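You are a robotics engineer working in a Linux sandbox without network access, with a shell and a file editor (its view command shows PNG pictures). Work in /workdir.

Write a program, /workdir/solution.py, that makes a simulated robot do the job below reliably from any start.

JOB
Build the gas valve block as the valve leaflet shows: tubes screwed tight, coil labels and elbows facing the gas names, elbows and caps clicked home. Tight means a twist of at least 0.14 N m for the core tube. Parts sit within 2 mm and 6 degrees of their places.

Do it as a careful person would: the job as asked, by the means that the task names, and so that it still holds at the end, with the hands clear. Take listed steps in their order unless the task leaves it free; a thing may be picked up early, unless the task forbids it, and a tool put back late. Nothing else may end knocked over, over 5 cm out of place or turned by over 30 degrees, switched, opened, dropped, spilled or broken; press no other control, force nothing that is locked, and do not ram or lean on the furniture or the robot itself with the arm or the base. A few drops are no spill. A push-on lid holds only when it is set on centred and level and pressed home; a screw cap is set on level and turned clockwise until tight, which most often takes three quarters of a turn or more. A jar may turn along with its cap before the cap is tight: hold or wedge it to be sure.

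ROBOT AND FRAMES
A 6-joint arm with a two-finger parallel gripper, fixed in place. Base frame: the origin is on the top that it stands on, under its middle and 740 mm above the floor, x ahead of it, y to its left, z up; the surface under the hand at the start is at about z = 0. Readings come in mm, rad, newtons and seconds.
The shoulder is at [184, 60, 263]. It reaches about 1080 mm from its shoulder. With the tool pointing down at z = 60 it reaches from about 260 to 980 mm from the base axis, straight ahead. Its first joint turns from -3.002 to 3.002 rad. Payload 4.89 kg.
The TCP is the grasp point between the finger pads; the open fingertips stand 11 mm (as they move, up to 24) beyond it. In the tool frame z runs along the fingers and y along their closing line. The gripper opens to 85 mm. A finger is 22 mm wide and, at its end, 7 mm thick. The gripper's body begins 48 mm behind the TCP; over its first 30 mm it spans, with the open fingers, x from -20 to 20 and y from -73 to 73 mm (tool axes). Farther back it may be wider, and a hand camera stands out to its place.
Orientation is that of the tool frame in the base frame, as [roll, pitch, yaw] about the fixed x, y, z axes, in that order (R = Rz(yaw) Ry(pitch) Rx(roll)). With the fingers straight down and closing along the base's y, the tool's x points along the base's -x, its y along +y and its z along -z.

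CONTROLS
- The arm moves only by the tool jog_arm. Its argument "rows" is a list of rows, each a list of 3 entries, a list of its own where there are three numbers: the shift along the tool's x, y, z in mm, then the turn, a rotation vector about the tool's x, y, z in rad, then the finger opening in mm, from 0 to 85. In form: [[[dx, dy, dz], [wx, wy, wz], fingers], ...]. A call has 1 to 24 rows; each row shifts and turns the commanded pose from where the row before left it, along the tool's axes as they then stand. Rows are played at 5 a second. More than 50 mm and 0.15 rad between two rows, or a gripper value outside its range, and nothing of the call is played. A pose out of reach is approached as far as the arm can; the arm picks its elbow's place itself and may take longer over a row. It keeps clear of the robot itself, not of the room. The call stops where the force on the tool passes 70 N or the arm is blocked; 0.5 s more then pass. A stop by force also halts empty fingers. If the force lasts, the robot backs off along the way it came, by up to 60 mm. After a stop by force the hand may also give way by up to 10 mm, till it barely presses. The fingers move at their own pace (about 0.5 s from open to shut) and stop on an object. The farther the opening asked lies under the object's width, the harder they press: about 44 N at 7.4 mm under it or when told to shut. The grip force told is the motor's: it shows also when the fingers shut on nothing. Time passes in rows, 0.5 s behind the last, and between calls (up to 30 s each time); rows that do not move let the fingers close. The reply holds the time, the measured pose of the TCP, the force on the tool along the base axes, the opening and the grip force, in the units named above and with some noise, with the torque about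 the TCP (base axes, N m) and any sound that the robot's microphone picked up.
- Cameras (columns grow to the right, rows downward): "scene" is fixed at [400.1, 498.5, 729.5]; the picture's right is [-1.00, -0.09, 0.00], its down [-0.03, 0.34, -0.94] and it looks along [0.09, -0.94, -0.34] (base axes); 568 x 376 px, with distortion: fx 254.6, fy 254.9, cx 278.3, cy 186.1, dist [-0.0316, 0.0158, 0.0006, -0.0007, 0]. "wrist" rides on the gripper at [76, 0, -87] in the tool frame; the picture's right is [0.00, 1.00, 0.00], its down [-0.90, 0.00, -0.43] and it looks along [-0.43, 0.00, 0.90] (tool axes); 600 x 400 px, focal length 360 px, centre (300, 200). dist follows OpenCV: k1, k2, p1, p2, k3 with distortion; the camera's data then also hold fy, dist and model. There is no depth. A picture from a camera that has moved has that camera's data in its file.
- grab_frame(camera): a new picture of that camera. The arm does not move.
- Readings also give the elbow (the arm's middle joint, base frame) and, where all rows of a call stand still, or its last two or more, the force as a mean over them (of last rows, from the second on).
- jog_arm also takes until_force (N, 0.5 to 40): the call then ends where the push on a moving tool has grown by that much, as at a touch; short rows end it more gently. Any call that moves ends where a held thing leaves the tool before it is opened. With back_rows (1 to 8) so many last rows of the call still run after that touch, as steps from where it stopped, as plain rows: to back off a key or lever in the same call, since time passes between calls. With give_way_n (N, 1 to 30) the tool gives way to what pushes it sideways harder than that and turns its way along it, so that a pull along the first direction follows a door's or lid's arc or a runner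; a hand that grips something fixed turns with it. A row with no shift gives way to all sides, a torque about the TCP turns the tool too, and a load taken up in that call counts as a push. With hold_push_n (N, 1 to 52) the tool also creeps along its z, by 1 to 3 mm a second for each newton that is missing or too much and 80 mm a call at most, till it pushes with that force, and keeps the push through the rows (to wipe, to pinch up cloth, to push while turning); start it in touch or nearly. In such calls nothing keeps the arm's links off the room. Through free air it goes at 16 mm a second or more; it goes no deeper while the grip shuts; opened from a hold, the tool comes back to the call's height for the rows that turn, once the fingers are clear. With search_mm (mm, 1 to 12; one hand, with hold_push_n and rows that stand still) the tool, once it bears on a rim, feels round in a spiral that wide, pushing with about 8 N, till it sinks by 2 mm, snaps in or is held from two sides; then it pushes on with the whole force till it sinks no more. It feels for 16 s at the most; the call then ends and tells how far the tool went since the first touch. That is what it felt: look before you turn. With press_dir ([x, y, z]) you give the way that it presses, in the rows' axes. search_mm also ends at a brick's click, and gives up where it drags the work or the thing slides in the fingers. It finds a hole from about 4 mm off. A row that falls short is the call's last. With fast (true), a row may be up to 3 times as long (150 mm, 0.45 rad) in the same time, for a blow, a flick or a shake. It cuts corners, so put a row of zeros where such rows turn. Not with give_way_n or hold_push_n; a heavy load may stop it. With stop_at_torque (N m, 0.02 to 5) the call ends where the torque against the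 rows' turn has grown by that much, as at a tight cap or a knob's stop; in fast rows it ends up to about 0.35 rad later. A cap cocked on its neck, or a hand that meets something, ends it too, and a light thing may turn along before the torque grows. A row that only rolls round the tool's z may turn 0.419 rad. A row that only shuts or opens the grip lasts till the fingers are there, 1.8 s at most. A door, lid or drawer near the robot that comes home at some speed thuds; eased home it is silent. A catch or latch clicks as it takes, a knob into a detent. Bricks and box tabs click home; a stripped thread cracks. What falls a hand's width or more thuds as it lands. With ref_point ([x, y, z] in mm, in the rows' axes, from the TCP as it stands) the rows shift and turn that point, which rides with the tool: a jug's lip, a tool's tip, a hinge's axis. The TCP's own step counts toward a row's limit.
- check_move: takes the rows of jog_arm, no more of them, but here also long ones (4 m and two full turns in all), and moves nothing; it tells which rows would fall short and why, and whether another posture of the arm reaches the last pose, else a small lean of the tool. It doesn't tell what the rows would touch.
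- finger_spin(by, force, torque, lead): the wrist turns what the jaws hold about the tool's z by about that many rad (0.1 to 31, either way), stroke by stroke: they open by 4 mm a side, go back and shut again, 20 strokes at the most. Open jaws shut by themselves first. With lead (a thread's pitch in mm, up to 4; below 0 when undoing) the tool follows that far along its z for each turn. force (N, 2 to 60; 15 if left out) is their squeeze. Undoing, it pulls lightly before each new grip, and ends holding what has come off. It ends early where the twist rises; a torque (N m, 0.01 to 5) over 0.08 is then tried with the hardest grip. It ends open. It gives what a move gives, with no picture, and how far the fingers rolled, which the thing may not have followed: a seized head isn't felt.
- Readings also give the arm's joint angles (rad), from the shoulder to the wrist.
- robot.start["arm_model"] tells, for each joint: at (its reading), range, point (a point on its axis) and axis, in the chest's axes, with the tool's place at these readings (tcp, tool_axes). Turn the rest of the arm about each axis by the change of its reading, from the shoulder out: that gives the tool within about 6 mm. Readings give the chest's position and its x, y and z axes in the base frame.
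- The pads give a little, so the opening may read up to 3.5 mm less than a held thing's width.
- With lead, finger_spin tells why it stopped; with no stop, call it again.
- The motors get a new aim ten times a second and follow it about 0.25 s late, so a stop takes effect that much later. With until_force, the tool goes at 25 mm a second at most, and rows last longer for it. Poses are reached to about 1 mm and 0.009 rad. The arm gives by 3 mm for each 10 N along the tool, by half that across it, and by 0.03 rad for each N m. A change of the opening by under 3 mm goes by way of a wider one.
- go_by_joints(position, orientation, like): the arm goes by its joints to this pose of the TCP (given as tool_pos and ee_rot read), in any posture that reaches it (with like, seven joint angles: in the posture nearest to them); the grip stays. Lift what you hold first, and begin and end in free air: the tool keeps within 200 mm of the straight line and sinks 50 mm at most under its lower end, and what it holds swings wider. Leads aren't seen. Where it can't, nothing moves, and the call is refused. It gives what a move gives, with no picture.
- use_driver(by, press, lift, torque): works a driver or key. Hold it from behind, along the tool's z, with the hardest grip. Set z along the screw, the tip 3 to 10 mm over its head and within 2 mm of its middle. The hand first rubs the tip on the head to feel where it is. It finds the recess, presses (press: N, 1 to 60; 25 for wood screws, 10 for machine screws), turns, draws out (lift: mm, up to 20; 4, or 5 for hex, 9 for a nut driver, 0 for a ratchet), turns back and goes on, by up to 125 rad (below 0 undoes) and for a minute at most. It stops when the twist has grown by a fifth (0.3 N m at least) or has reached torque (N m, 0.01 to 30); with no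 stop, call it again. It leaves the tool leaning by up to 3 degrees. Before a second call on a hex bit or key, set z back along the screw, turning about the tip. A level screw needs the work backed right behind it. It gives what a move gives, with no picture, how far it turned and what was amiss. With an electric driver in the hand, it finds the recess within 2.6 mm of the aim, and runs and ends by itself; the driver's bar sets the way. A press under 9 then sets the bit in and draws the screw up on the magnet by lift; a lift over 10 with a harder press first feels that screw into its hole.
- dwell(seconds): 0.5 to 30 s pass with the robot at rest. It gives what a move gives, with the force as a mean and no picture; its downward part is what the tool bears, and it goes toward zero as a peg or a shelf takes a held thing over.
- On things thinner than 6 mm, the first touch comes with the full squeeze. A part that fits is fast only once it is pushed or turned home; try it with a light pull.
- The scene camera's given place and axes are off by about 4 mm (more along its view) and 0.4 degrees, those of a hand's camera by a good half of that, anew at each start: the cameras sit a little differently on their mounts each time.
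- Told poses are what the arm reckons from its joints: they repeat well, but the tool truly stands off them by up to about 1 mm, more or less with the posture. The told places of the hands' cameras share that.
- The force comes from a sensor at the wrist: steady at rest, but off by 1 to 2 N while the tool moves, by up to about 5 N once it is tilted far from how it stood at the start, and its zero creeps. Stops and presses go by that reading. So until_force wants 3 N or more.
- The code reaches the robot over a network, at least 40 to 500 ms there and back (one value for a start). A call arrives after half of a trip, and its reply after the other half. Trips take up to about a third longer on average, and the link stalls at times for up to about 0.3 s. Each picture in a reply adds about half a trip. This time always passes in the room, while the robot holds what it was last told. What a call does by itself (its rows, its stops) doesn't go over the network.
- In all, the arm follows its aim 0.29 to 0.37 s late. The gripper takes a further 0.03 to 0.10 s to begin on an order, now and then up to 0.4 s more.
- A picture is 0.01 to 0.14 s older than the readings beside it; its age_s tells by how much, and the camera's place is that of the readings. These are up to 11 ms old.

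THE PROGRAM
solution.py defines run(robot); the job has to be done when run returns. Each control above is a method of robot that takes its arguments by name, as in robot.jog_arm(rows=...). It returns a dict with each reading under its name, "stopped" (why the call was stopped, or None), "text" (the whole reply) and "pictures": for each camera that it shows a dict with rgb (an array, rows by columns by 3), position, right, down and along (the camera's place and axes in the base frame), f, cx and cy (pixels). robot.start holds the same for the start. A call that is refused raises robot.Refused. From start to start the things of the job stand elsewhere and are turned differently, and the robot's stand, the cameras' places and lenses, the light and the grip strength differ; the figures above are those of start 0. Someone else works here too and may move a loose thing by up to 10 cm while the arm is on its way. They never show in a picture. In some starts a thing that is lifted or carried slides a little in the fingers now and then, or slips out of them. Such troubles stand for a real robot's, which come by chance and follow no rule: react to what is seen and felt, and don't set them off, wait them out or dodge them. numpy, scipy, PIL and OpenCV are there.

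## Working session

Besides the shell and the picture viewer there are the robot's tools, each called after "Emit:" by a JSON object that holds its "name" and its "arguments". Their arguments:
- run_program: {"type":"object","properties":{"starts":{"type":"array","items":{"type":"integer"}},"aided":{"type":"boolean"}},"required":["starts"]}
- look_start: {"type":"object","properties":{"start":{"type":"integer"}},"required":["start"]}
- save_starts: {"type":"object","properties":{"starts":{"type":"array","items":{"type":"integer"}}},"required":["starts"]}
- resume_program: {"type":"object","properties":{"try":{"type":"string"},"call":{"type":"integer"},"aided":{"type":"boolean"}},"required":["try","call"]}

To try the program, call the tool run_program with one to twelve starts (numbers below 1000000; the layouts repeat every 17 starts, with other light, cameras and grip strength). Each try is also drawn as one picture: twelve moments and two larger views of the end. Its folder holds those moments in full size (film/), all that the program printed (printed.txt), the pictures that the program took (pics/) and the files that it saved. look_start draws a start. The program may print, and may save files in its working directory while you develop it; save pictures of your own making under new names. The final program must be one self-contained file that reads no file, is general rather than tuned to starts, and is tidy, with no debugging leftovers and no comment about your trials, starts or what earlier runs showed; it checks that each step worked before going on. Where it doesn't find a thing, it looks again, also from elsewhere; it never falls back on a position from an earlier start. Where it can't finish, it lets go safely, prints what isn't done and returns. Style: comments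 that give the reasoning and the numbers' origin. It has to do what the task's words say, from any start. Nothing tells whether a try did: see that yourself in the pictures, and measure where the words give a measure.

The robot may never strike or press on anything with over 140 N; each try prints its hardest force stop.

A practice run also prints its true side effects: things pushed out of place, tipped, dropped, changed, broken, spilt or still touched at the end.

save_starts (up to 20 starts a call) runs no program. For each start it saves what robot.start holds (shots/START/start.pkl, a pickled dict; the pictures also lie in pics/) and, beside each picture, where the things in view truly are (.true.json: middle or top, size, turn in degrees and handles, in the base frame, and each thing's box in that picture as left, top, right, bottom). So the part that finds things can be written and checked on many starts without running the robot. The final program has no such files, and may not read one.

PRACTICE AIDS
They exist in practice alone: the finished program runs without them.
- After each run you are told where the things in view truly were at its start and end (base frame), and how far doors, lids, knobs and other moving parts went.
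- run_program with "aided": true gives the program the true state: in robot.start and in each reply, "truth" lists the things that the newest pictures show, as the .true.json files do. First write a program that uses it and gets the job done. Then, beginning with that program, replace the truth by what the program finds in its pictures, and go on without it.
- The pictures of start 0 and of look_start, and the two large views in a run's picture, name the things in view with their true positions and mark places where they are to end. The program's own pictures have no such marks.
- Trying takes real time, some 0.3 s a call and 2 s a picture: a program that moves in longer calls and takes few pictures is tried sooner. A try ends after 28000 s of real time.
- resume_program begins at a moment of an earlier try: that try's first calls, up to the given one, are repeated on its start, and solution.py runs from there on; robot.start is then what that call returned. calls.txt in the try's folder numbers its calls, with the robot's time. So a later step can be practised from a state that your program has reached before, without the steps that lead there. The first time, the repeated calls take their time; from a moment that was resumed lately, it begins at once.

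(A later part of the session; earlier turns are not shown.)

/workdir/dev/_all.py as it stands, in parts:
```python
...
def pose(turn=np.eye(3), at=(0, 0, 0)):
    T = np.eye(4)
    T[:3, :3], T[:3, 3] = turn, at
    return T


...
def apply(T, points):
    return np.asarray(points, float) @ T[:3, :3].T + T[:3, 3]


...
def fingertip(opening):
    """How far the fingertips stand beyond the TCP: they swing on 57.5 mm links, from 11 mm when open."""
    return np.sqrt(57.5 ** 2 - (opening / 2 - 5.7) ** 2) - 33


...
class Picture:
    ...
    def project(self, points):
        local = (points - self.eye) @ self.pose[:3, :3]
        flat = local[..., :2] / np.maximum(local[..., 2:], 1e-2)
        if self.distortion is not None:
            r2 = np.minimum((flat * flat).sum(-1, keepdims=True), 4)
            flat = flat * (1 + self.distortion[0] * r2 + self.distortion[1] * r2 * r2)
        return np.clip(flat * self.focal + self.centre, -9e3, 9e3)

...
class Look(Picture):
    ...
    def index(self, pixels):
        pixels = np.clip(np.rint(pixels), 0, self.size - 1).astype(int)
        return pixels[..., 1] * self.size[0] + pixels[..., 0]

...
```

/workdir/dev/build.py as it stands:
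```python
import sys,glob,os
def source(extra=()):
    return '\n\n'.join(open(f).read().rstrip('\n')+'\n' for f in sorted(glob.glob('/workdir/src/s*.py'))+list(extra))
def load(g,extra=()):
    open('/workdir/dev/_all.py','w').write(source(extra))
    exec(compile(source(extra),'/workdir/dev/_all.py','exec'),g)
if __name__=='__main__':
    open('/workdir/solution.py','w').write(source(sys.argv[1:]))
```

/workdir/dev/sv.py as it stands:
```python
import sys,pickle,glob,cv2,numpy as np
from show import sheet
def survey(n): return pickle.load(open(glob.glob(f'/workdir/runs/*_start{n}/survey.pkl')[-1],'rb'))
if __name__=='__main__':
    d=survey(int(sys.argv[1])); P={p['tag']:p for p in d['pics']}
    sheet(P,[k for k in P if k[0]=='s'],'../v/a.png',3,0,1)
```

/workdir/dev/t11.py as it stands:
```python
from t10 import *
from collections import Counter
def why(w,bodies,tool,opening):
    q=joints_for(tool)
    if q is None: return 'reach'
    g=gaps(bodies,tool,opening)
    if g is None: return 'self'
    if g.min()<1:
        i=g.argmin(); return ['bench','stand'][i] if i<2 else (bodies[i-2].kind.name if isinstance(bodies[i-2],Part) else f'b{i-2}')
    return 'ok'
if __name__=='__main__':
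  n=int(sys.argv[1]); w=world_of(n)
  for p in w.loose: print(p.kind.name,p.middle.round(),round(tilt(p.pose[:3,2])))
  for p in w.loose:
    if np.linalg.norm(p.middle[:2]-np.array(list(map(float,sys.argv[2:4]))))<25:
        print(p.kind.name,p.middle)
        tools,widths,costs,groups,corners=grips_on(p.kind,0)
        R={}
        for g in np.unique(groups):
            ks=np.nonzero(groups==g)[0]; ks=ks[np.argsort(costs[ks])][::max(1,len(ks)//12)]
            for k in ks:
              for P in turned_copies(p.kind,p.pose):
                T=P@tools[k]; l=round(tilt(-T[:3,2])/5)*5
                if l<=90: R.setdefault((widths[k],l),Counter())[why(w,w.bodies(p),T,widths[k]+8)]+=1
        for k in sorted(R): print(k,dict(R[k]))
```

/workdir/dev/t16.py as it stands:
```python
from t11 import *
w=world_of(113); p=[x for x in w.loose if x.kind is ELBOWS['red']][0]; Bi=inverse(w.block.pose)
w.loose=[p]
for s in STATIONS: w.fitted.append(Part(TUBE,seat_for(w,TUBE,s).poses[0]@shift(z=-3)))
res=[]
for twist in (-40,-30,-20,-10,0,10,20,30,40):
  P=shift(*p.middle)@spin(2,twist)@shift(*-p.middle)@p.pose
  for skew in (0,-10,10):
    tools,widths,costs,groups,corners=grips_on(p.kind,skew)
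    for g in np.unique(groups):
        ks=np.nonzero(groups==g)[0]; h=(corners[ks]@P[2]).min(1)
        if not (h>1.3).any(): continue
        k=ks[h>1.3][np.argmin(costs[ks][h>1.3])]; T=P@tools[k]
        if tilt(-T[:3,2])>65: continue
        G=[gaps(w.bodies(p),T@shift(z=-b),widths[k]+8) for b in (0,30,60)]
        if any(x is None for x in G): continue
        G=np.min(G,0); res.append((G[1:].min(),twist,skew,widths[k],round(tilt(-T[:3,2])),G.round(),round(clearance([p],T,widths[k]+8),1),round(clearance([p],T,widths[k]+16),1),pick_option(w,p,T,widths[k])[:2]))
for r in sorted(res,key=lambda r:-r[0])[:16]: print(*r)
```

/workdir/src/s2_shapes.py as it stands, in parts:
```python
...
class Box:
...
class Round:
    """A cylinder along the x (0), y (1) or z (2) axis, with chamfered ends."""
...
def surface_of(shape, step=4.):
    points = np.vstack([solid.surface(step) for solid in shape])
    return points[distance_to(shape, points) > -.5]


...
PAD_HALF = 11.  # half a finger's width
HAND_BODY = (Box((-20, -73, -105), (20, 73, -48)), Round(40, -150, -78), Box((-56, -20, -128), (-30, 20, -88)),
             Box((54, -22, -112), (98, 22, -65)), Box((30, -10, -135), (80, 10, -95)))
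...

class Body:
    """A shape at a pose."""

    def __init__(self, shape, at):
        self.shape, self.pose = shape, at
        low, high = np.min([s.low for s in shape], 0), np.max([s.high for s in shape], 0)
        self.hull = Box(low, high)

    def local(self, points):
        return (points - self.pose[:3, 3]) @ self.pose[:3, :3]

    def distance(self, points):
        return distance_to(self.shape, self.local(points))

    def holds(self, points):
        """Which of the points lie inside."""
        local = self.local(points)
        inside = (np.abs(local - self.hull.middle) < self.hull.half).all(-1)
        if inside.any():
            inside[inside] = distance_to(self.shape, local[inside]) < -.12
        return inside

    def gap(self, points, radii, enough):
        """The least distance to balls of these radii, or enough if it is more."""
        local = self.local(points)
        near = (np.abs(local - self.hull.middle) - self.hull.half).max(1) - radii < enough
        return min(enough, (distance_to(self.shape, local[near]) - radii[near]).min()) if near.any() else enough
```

```bash
cd /workdir/dev && export OMP_NUM_THREADS=1 && cat > t17.py <<'E'
from t1 import *
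P=pickle.load(open('../runs/007_start7/pics.pkl','rb')); ims=[]
for k in ('w60','w40','w20','w0'):
    c=P[k]; pic=Picture(c); T=pose(c['tool'][1],c['tool'][0]); w=max(c['w'],0); s=2
    im=(255*(c['rgb'][...,::-1]/255.)**.5).astype(np.uint8); im=cv2.resize(im,None,fx=s,fy=s,interpolation=cv2.INTER_CUBIC)
    y,tip=w/2,fingertip(w)
    for h,col in ((20,(0,0,255)),(13.5,(0,255,0))):
        pts=[(h,y,tip-60),(h,y,tip-36),(h,y+31,tip-36),(h,y+31,tip-60)]
        cv2.polylines(im,[((pic.project(apply(T,pts))+.5)*s).astype(np.int32)],False,col,1)
    pts=[(11,y,tip-38),(11,y,tip),(11,y+7.5,tip),(11,y+7.5,tip-38)]
    cv2.polylines(im,[((pic.project(apply(T,pts))+.5)*s).astype(np.int32)],True,(255,255,0),1)
    ims.append(im[440:,300:1100])
cv2.imwrite('../v/a.png',np.vstack([np.hstack(ims[:2]),np.hstack(ims[2:])]))
E
python t17.py
```

```text
Traceback (most recent call last):
  File "/workdir/dev/t17.py", line 4, in <module>
    c=P[k]; pic=Picture(c); T=pose(c['tool'][1],c['tool'][0]); w=max(c['w'],0); s=2
      ~^^^
KeyError: 'w60'
```

View /workdir/v/a.png

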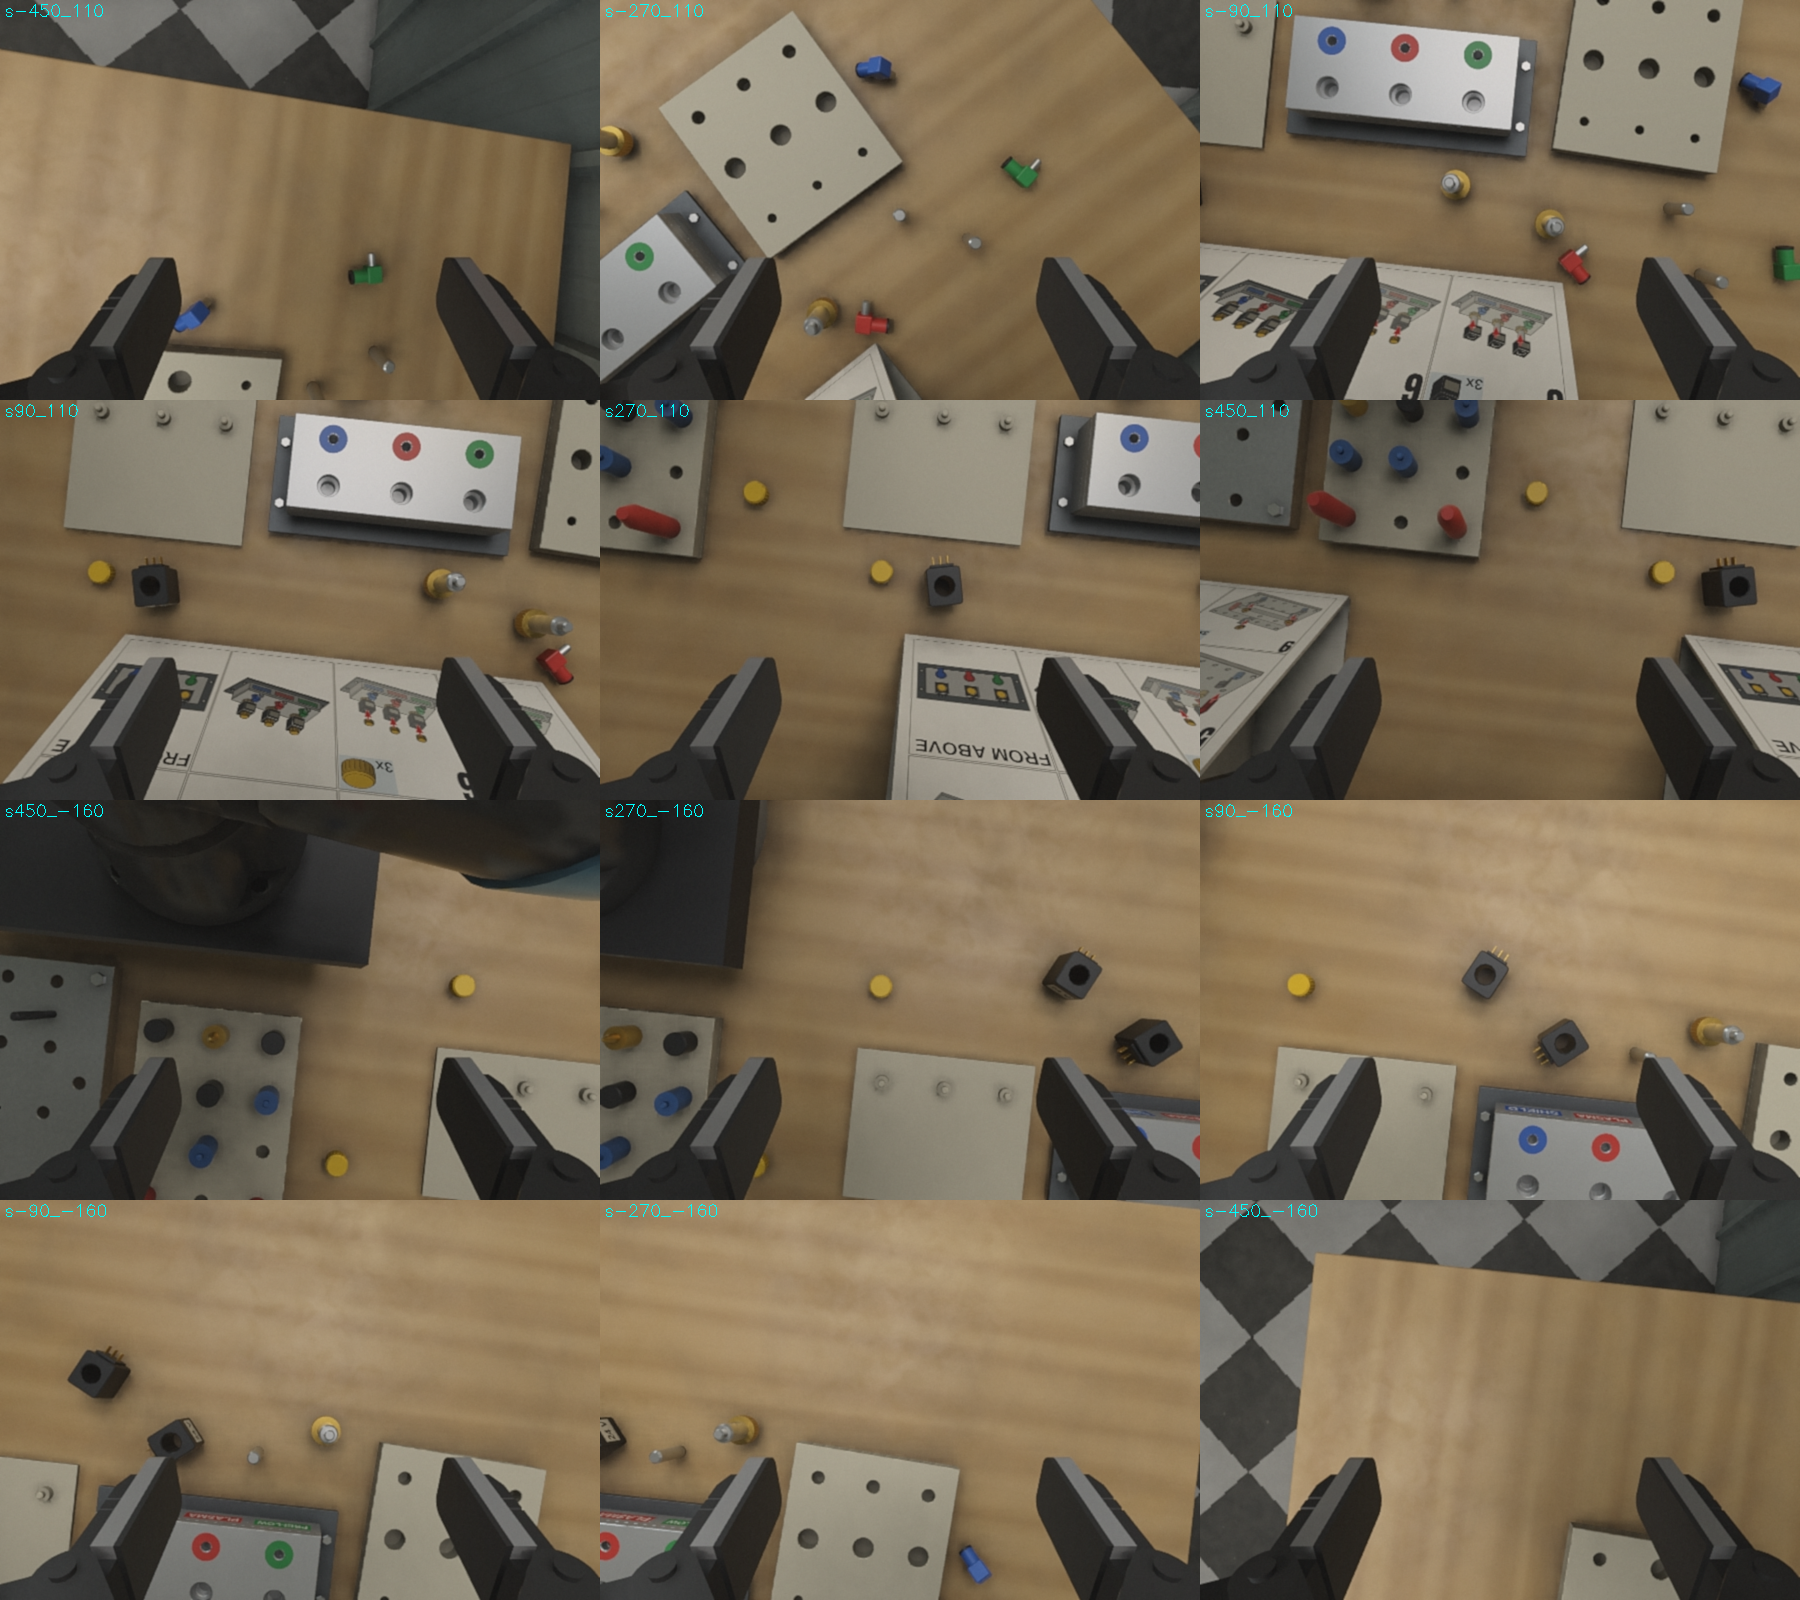

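```bash
cd /workdir/dev && export OMP_NUM_THREADS=1 && sed -i 's/007_start7/009_start7/' t17.py && python t17.py && echo ok
```

```text
ok
```

View /workdir/v/a.png

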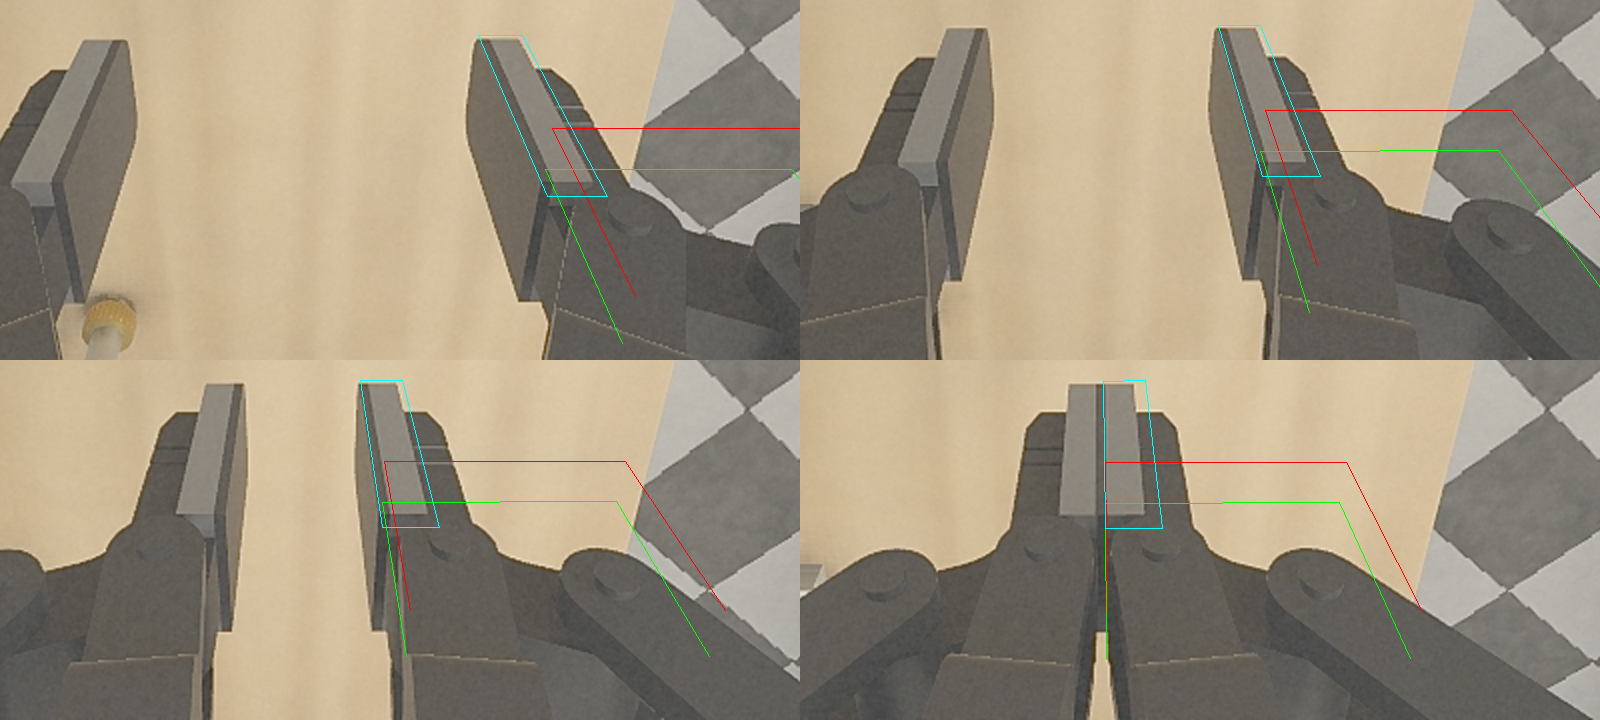

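```bash
cd /workdir && export OMP_NUM_THREADS=1 && python - <<'E'
s=open('src/s2_shapes.py').read()
old=s[s.index("HAND_BODY = "):s.index("class Body")]
new='''HAND_BODY = (Box((-20, -45, -105), (20, 45, -48)), Round(40, -150, -78), Box((-56, -20, -128), (-30, 20, -88)),
             Box((54, -22, -112), (98, 22, -65)), Box((30, -10, -135), (80, 10, -95)))


@lru_cache(None)
def finger_shape(opening):
    """Pads, finger backs and links, as measured in pictures of the gripper; the pads come first."""
    y, tip = opening / 2, fingertip(opening)
    # Half the width, how far out, and from where to where along the tool.
    boxes = ((PAD_HALF, y + 7.5, tip - 38, tip), (9, y + 15, tip - 40, tip - 10), (9, y + 21, tip - 45, tip - 24),
             (9, y + 27, tip - 50, tip - 35), (20, y + 15, -50, tip - 37), (14.5, y + 32, -50, tip - 44),
             (14.5, 44 + .7 * y, -50, tip - 53), (14.5, 56 + .4 * y, -105, -48))
    return tuple(Box((-half, min(side * y, side * out), back), (half, max(side * y, side * out), front))
                 for half, out, back, front in boxes for side in (-1, 1))


@lru_cache(None)
def hand_balls(opening):
    """The hand's surface as points, each with a margin that grows with the doubt about that part's size."""
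    fingers = finger_shape(opening)
    groups = [(surface_of(fingers[:4], 4.), 0.), (surface_of(fingers[4:], 8.), .5), (surface_of(HAND_BODY, 10.), 4.)]
    return np.vstack([p for p, _ in groups]), np.concatenate([np.full(len(p), margin) for p, margin in groups])


'''
s=s.replace(old,new)
open('src/s2_shapes.py','w').write(s)
E
cd dev; python t16.py | head -5;  python t10.py 113 102 103 > /tmp/a & (sleep 2; python t10.py 108 116 >/tmp/b); wait; cat /tmp/a /tmp/b | sed 's/cap 7\.[0-9] w22+16 l0\/0 |//g' | cut -c1-500 | tail -50
```

```text
-1.1305708895173887 -10 0 32.5 45 [ 2. 20. 20. 20. 20. 20. -1. 20. 20. 20. 20.] 1.9 2.9 (inf, None)
-4.675462022037462 -20 -10 32.5 31 [ 2. 20. 20. 20. 20. 20. -5. 20. 20. 20. 20.] 0.4 2.9 (inf, None)
-4.675462022037466 -20 -10 32.5 31 [ 2. 20. 20. 20. 12. 20. -5. 20. 20. 20. 20.] 0.4 2.9 (inf, None)
-6.2344532827692065 10 10 32.5 31 [ 2. 20. 20. 20. 12. 20. -6. 20. 20. 20. 20.] 2.0 2.9 (inf, None)
-6.2344532827692065 10 10 32.5 31 [ 2. 20. 20. 20. 20. 20. -6. 20. 20. 20. 20.] 2.0 2.9 (inf, None)
113 35 s plun 4.0 w12+16 l15/15 | core 3.6 w17+16 l0/0 | core 3.6 w17+16 l0/0 | gree PORT45 13.2 w32+16 l45/45 | gree 3.7 w16+16 l0/0 sw | blue BENCH 4.1 w16+16 l24/24 | 
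   NONE red elbow tilt 90 [450. 896.   8.] [-247.  211.    8.]
 blue 4.3 w16+16 l22/15 |  cap 8.0 w22+16 l0/0 | 
102 36 s core 3.5 w17+16 l0/0 | core 11.1 w17+16 l55/45 | gree BENCH 5.7 w32+16 l0/0 | gree 12.3 w32+16 l45/45 | red  PORT-150 4.4 w16+16 l7/30 | red  8.3 w16+16 l0/0 | blue PORT60 11.0 w32+16 l45/45 | blue 4.4 w16+16 l15/15 sw | coil 5.0 w32+16 l30/30 |   
103 19 s plun 3.8 w12+16 l15/15 | gree BENCH 8.9 w32+16 l31/31 | gree 12.5 w32+16 l45/45 | red  BENCH 4.8 w32+16 l0/0 | red  13.1 w32+16 l60/30 | blue 4.4 w16+16 l22/15 |  cap 8.1 w22+16 l0/0 | cap 9.0 w22+16 l15/15 |
108 45 s plun 8.1 w12+16 l30/30 aside | plun 8.0 w12+16 l45/45 aside | gree BENCH 7.6 w32+16 l30/30 | gree PORT135 12.0 w32+16 l60/30 | gree 9.1 w16+16 l0/0 | red  BENCH 8.2 w32+16 l30/30 aside | red  PORT-60 11.7 w32+16 l60/30 | red  4.4 w16+16 l15/15 sw | blue BENCH 5.2 w16+16 l15/15 | blue PORT30 9.0 w16+16 l30/60 | blue 3.1 w16+16 l0/0 sw |   
116 34 s core 3.7 w17+16 l15/15 | core 5.2 w17+16 l30/30 | gree BENCH 3.9 w16+16 l2/0 | gree 9.5 w16+16 l30/60 | red  BENCH 11.6 w32+8 l21/10 | red  PORT-45 10.7 w32+16 l30/60 | red  3.8 w16+16 l0/0 sw | blue PORT-165 5.5 w16+16 l7/30 | blue 8.3 w16+16 l0/0 |   
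```

```bash
cd /workdir && cat dev/exp.py; grep -n -i "heard\|snap\|click" runs/00[79]_start7/log.txt | cut -c1-420 | head; grep -n -i -B1 -A3 "rolled" runs/009_start7/log.txt | cut -c1-420 | head -30; sed -n '/def run/,$p' runs/009_start7/solution.py | head -90
```

```text
LOG=open('log.txt','w'); PICS={}
def log(*a): print(*a,file=LOG,flush=True)
import builtins
def brief(r):
    t=[l for l in r['text'].split('\n') if l.split(':')[0] not in ('joint angles','elbow','chest position','chest axes',"joints allow a turn about the tool's z of",'ee_rot')]
    return ' | '.join(t)
class E(A):
    def mv(s,p,R=None,w=None):
        import io,contextlib
        with contextlib.redirect_stdout(io.StringIO()):
            s.goj(p,s.pose()[1] if R is None else R,w)
        if s.last['stopped']: log('STOPPED',brief(s.last))
    def fine(s,p,R):
        s.mv(p,R)
        for i in range(2):
            s.wait(1); p0,R0=s.pose()
            if np.linalg.norm(p0-p)<.25: break
            s.last=s.r.jog_arm(rows=s.rows(np.array(p,float),R)+[[[0,0,0],[0,0,0],s.w]])
        log('fine',np.round(p0-p,2),'->',np.round(s.pose()[0]-p,2),round(Rot.from_matrix(s.pose()[1].T@R).magnitude(),4))
    def wait(s,n=2): s.last=s.r.jog_arm(rows=[[[0,0,0],[0,0,0],s.w]]*n)
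    def grip(s,w): s.w=w; s.wait(2); log('grip',w,brief(s.last))
    def dz(s,d,tag='',step=20,**kw):
        p,R=s.pose(); n=int(np.ceil(abs(d)/step))
        s.last=s.r.jog_arm(rows=[[(R.T@[0,0,d/n]).tolist(),[0,0,0],s.w]]*n,**kw); log(tag,d,kw,brief(s.last))
    def pic(s,name):
        s.wait(1); c=s.r.grab_frame(camera='wrist')['pictures']['wrist']; c['tool']=s.pose(); c['w']=s.last['width']; PICS[name]=c
    def truth(s,name):
        r=s.r.grab_frame(camera='wrist')
        log('truth',[(t['centre'],t['yaw'],t['tilt'],t['foot_top_z']) for t in r.get('truth',[]) if name in t['name']])
def Rz(a): return Rot.from_euler('z',a).as_matrix()
def Rx(a): return Rot.from_euler('x',a).as_matrix()
def Ry(a): return Rot.from_euler('y',a).as_matrix()
runs/007_start7/log.txt:30:elb push -10 {'until_force': 15} t: 89.1 | tool_pos: [484.0, -216.3, 70.1] | force: [2.3, 1.9, -1.8] | torque: [-0.02, 0.18, -0.02] | width: 15.9 | gripper_force: 21.6 | heard: snap | stopped in row 1: the force on the tool changed by as much as was asked; the commanded pose now lies on the row's line, as far along as the tool got
runs/007_start7/log.txt:32:back 4 {'until_force': 10} t: 91.1 | tool_pos: [483.5, -216.9, 73.8] | force: [1.1, 3.2, -1.5] | torque: [0.17, 0.04, -0.01] | width: 15.9 | gripper_force: 21.9 | heard: pop
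def run(robot):
  try:
    a=E(robot); D=down(np.pi/2); V=np.array([483.5,-258.4]); a.w=45
    Rt=down(-1.648-np.pi/2); a.mv([381.2,-120.7,150],Rt,55); a.fine([381.2,-120.7,70],Rt); a.dz(-36,'pick',until_force=8); a.grip(0); a.dz(110); a.pic('coil_hand')
    a.mv([*V,160],D); a.fine([*V,137],D); a.pic('coil_over'); a.dz(-55,'coil on',until_force=6); a.grip(44); a.dz(70); a.pic('coil_done'); a.truth('coil')
    Dc=down(np.radians(130))
    a.mv([484.8,-78.6,150],Dc,34); a.fine([484.8,-78.6,60],Dc); a.dz(-34,'pick',until_force=8); a.grip(0); a.dz(110); a.pic('cap_hand')
    a.mv([*V,150],D); a.fine([*V,128],D); a.pic('cap_over'); a.dz(-25,'cap on',until_force=4)
    for i in range(8):
        a.dz(-1,'cap step'); a.wait(2); log('   ',a.last['tool_pos'],a.last['mean force'])
        if a.last['force'][2]>20: break
    a.truth('cap'); a.grip(34); a.dz(50); a.pic('cap_done'); a.truth('cap')
    s=robot.start['pictures'].get('scene') or robot.grab_frame(camera='scene')['pictures']['scene']
    c=np.array(s['position'])+np.array(s['along'])*330
    az=np.arctan2(s['along'][1],s['along'][0]); log(c,az)
    a.mv([500,-100,400],down(np.pi))
    for i,(yaw,w) in enumerate(((az-np.pi,85),(az-np.pi,30),(az-np.pi/2,30),(az-np.pi*.75,12))):
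        a.mv(c-[0,0,60],down(yaw),w); a.wait(3); k=robot.grab_frame(camera='scene')['pictures']['scene']; k['tool']=a.pose(); k['q']=jq(a.last); k['w']=a.last['width']; PICS[f'g{i}']=k
    a.mv([500,0,200],down(np.pi))
    for w in (85,60,40,20,0):
        a.grip(w); a.pic(f'w{w}')
  finally:
    pickle.dump(PICS,open('pics.pkl','wb'))
```

```bash
cd /workdir && sed -n 1,60p runs/007_start7/log.txt | cut -c1-460 | sed 's/torque: \[[^]]*\] | //; s/gripper_force/gf/' | sed -n 4,40p; sed -n 10,40p runs/009_start7/log.txt | cut -c1-260| sed 's/torque: \[[^]]*\] | //; s/gripper_force/gf/' | head -24
```

```text
 80 {} t: 14.6 | tool_pos: [887.6, -36.4, 126.7] | force: [0.4, -0.2, -1.3] | width: 11.7 | gf: 22.1
fine [ 0.7 -0.6 -0.1] -> [-0.1 -0.1  0.5] 0.0024
plun in -35 {'until_force': 5} t: 25.5 | tool_pos: [483.6, -258.8, 82.2] | force: [1.2, 0.5, 0.9] | width: 11.7 | gf: 22.2 | stopped in row 2: the force on the tool changed by as much as was asked; the commanded pose now lies on the row's line, as far along as the tool got
t: 26.7 | tool_pos: [483.5, -258.8, 82.2] | force: [1.0, 0.3, 0.7] | mean force: [1.02, 0.26, 0.6] | width: 11.7 | gf: 22.0
grip 35 t: 28.9 | tool_pos: [483.5, -258.8, 82.1] | force: [0.6, 0.5, 0.4] | mean force: [0.76, 0.48, 0.42] | width: 34.8 | gf: 0.0
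 50 {} t: 30.2 | tool_pos: [482.8, -258.5, 132.1] | force: [0.4, -0.8, -0.4] | width: 34.8 | gf: 0.0
truth [([483.0, -249.0, 49.0], -173.0, 87, [39.0, 58.0]), ([583.0, -336.0, 20.0], -92.0, 0, [0.0, 40.0]), ([718.0, -348.0, 20.0], -52.0, 0, [0.0, 40.0])]
fine [0.1 0.3 0.6] -> [-0.2 -0.4 -0.4] 0.0064
pick -52 {'until_force': 8} t: 43.5 | tool_pos: [785.6, -111.3, 47.8] | force: [0.6, 0.3, -0.1] | width: 44.7 | gf: 0.0
grip 0 t: 44.7 | tool_pos: [785.6, -111.1, 47.7] | force: [0.0, 0.7, 0.3] | mean force: [0.27, 0.47, 0.28] | width: 17.1 | gf: 21.8
 90 {} t: 46.4 | tool_pos: [785.3, -111.0, 138.3] | force: [0.4, -1.1, -0.2] | width: 0.0 | gf: 18.0
fine [ 0.5  0.1 -0.1] -> [ 0.4  0.  -0.1] 0.0046
tube on -45 {'until_force': 5} t: 58.6 | tool_pos: [483.6, -258.6, 78.7] | force: [-0.1, -0.1, 1.2] | width: 0.0 | gf: 17.9 | stopped in row 3: the force on the tool changed by as much as was asked; the commanded pose now lies on the row's line, as far along as the tool got
t: 59.8 | tool_pos: [483.6, -258.6, 78.7] | force: [0.5, 0.2, 0.9] | mean force: [0.25, 0.01, 0.99] | width: 0.0 | gf: 17.5
truth [([908.0, -284.0, 30.0], 37.0, 0, [0.0, 60.0]), ([680.0, -123.0, 30.0], -60.0, 0, [0.0, 60.0]), ([703.0, -53.0, 12.0], 148.0, 100, [-7.0, 31.0])]
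spin t: 63.0 | tool_pos: [483.6, -258.6, 78.7] | force: [0.3, 0.0, 0.7] | mean force: [0.28, 0.01, 0.94] | width: 0.0 | gf: 17.8 | fingers rolled: 0.0 | strokes: 0 | stopped: the jaws are shut, and hold nothing
truth [([908.0, -284.0, 30.0], 37.0, 0, [0.0, 60.0]), ([680.0, -123.0, 30.0], -60.0, 0, [0.0, 60.0]), ([703.0, -53.0, 12.0], 148.0, 100, [-7.0, 31.0])]
grip 45 t: 64.3 | tool_pos: [483.6, -258.5, 78.8] | force: [0.4, 0.1, 0.2] | mean force: [0.3, 0.0, 0.29] | width: 45.6 | gf: 0.0
 60 {} t: 66.5 | tool_pos: [483.3, -258.2, 138.5] | force: [0.4, -0.3, -0.3] | width: 45.6 | gf: 0.1
fine [ 0.57  0.16 -0.02] -> [-0.43  0.26  0.28] 0.0017
t: 77.3 | tool_pos: [505.8, -332.0, 33.8] | force: [0.9, 1.4, 0.0] | width: 36.3 | gf: 0.0
grip 0 t: 78.6 | tool_pos: [505.8, -332.0, 33.8] | force: [1.1, 0.9, 0.1] | mean force: [1.04, 0.95, 0.16] | width: 16.5 | gf: 21.8
 110 {} t: 80.5 | tool_pos: [505.4, -332.0, 143.3] | force: [0.6, 1.4, -0.6] | width: 16.5 | gf: 22.1
fine [ 0.1 -0.1  0. ] -> [ 0.1 -0.1  0. ] 0.0053
elb in -25 {'until_force': 6} t: 87.0 | tool_pos: [483.8, -216.6, 80.9] | force: [1.6, 1.4, -1.6] | width: 15.9 | gf: 21.6 | stopped in row 2: the force on the tool changed by as much as was asked; the commanded pose now lies on the row's line, as far along as the tool got
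elb push -10 {'until_force': 15} t: 88.0 | tool_pos: [483.7, -216.4, 73.0] | force: [2.9, 1.5, 1.5] | width: 15.9 | gf: 21.6
elb push -10 {'until_force': 15} t: 89.1 | tool_pos: [484.0, -216.3, 70.1] | force: [2.3, 1.9, -1.8] | width: 15.9 | gf: 21.6 | heard: snap | stopped in row 1: the force on the tool changed by as much as was asked; the commanded pose now lies on the row's line, as far along as the tool got
truth [([484.0, -208.0, 46.0], 179.0, 0, [30.0, 61.0])]
back 4 {'until_force': 10} t: 91.1 | tool_pos: [483.5, -216.9, 73.8] | force: [1.1, 3.2, -1.5] | width: 15.9 | gf: 21.9 | heard: pop
pull 4 {'until_force': 6} t: 91.9 | tool_pos: [483.8, -216.7, 78.0] | force: [0.6, 1.1, -1.3] | width: 15.9 | gf: 21.6
grip 36 t: 93.2 | tool_pos: [483.8, -216.7, 78.0] | force: [0.2, 0.5, -0.8] | mean force: [0.18, 0.44, -0.8] | width: 36.0 | gf: 0.1
 70 {} t: 94.6 | tool_pos: [483.2, -216.4, 148.5] | force: [0.2, -0.4, -0.8] | width: 36.0 | gf: 0.0
truth [([484.0, -208.0, 47.0], -179.0, 0, [31.0, 62.0])]
fine [ 0.3 -0.1  0. ] -> [ 0.3 -0.2  0. ] 0.0069
pick -36 {'until_force': 8} t: 105.5 | tool_pos: [381.0, -120.7, 33.7] | force: [0.2, -0.3, 0.1] | width: 55.2 | gf: 0.1
grip 0 t: 107.3 | tool_pos: [381.1, -120.8, 33.9] | force: [0.6, 0.3, 2.4] | mean force: [0.53, 0.18, 1.61] | width: 32.1 | gf: 21.6
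 110 {} t: 109.2 | tool_pos: [380.7, -120.3, 143.5] | force: [0.9, -1.1, -1.9] | width: 32.1 | gf: 22.0
fine [ 0.7  0.2 -0.5] -> [0.7 0.4 0.4] 0.0058
pick -34 {'until_force': 8} t: 289.3 | tool_pos: [485.0, -78.2, 25.9] | force: [1.2, -0.1, -0.2] | width: 34.5 | gf: 0.1
grip 0 t: 290.6 | tool_pos: [484.9, -78.1, 26.0] | force: [0.9, -0.4, 0.7] | mean force: [0.89, -0.5, 0.54] | width: 21.6 | gf: 21.3
 110 {} t: 292.4 | tool_pos: [485.6, -78.9, 136.2] | force: [1.1, -0.4, 0.3] | width: 21.6 | gf: 22.0
fine [-0.2  0.2  0.1] -> [ 0.8  0.  -0.2] 0.0084
cap on -25 {'until_force': 4} t: 302.0 | tool_pos: [484.2, -258.5, 120.8] | force: [0.1, -0.3, -0.4] | width: 21.6 | gf: 22.1 | stopped in row 2: the force on the tool changed by as much as was asked; the commanded pose 
cap step -1 {} t: 302.8 | tool_pos: [484.2, -258.6, 120.7] | force: [-0.2, 0.1, 1.8] | width: 21.6 | gf: 21.3
    [484.1, -258.5, 120.5] [-0.16, 0.24, 1.74]
cap step -1 {} t: 304.8 | tool_pos: [483.9, -258.4, 120.3] | force: [-0.5, 0.0, 2.4] | width: 21.6 | gf: 21.6
    [483.9, -258.2, 119.6] [-0.33, 0.28, 1.84]
cap step -1 {} t: 306.7 | tool_pos: [483.8, -258.1, 118.5] | force: [0.0, -0.5, 0.6] | width: 21.6 | gf: 21.6
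    [483.8, -258.1, 118.5] [0.43, -0.26, 0.39]
cap step -1 {} t: 308.6 | tool_pos: [483.9, -258.0, 117.5] | force: [0.6, 0.2, 0.2] | width: 21.6 | gf: 22.2
    [483.9, -258.0, 117.5] [0.54, 0.09, 0.17]
cap step -1 {} t: 310.5 | tool_pos: [483.9, -257.9, 116.8] | force: [0.3, 0.1, 1.2] | width: 21.6 | gf: 22.0
    [483.8, -257.9, 116.8] [0.53, 0.09, 1.16]
cap step -1 {} t: 312.4 | tool_pos: [483.9, -257.9, 116.6] | force: [0.2, 0.1, 2.4] | width: 21.6 | gf: 21.5
    [483.8, -257.9, 116.5] [0.54, -0.18, 2.45]
cap step -1 {} t: 314.3 | tool_pos: [483.9, -257.9, 116.3] | force: [0.1, 0.4, 4.7] | width: 21.6 | gf: 21.9
    [483.9, -257.9, 116.3] [0.12, 0.42, 4.67]
cap step -1 {} t: 316.2 | tool_pos: [483.9, -257.9, 115.8] | force: [-0.6, 1.4, 7.7] | width: 21.6 | gf: 21.4
    [483.9, -257.9, 115.8] [-0.71, 1.23, 7.49]
truth [([484.0, -258.0, 96.0], -79.0, 3, [90.0, 103.0]), ([320.0, -117.0, 6.0], -37.0, 0, [0.0, 13.0]), ([242.0, -249.0, 11.0], -180.0, 0, [5.0, 18.0])]
grip 34 t: 319.4 | tool_pos: [483.7, -257.6, 116.5] | force: [0.7, -0.6, -0.1] | mean force: [0.47, -0.43, 0.21] | width: 33.9 | gf: 0.0
```

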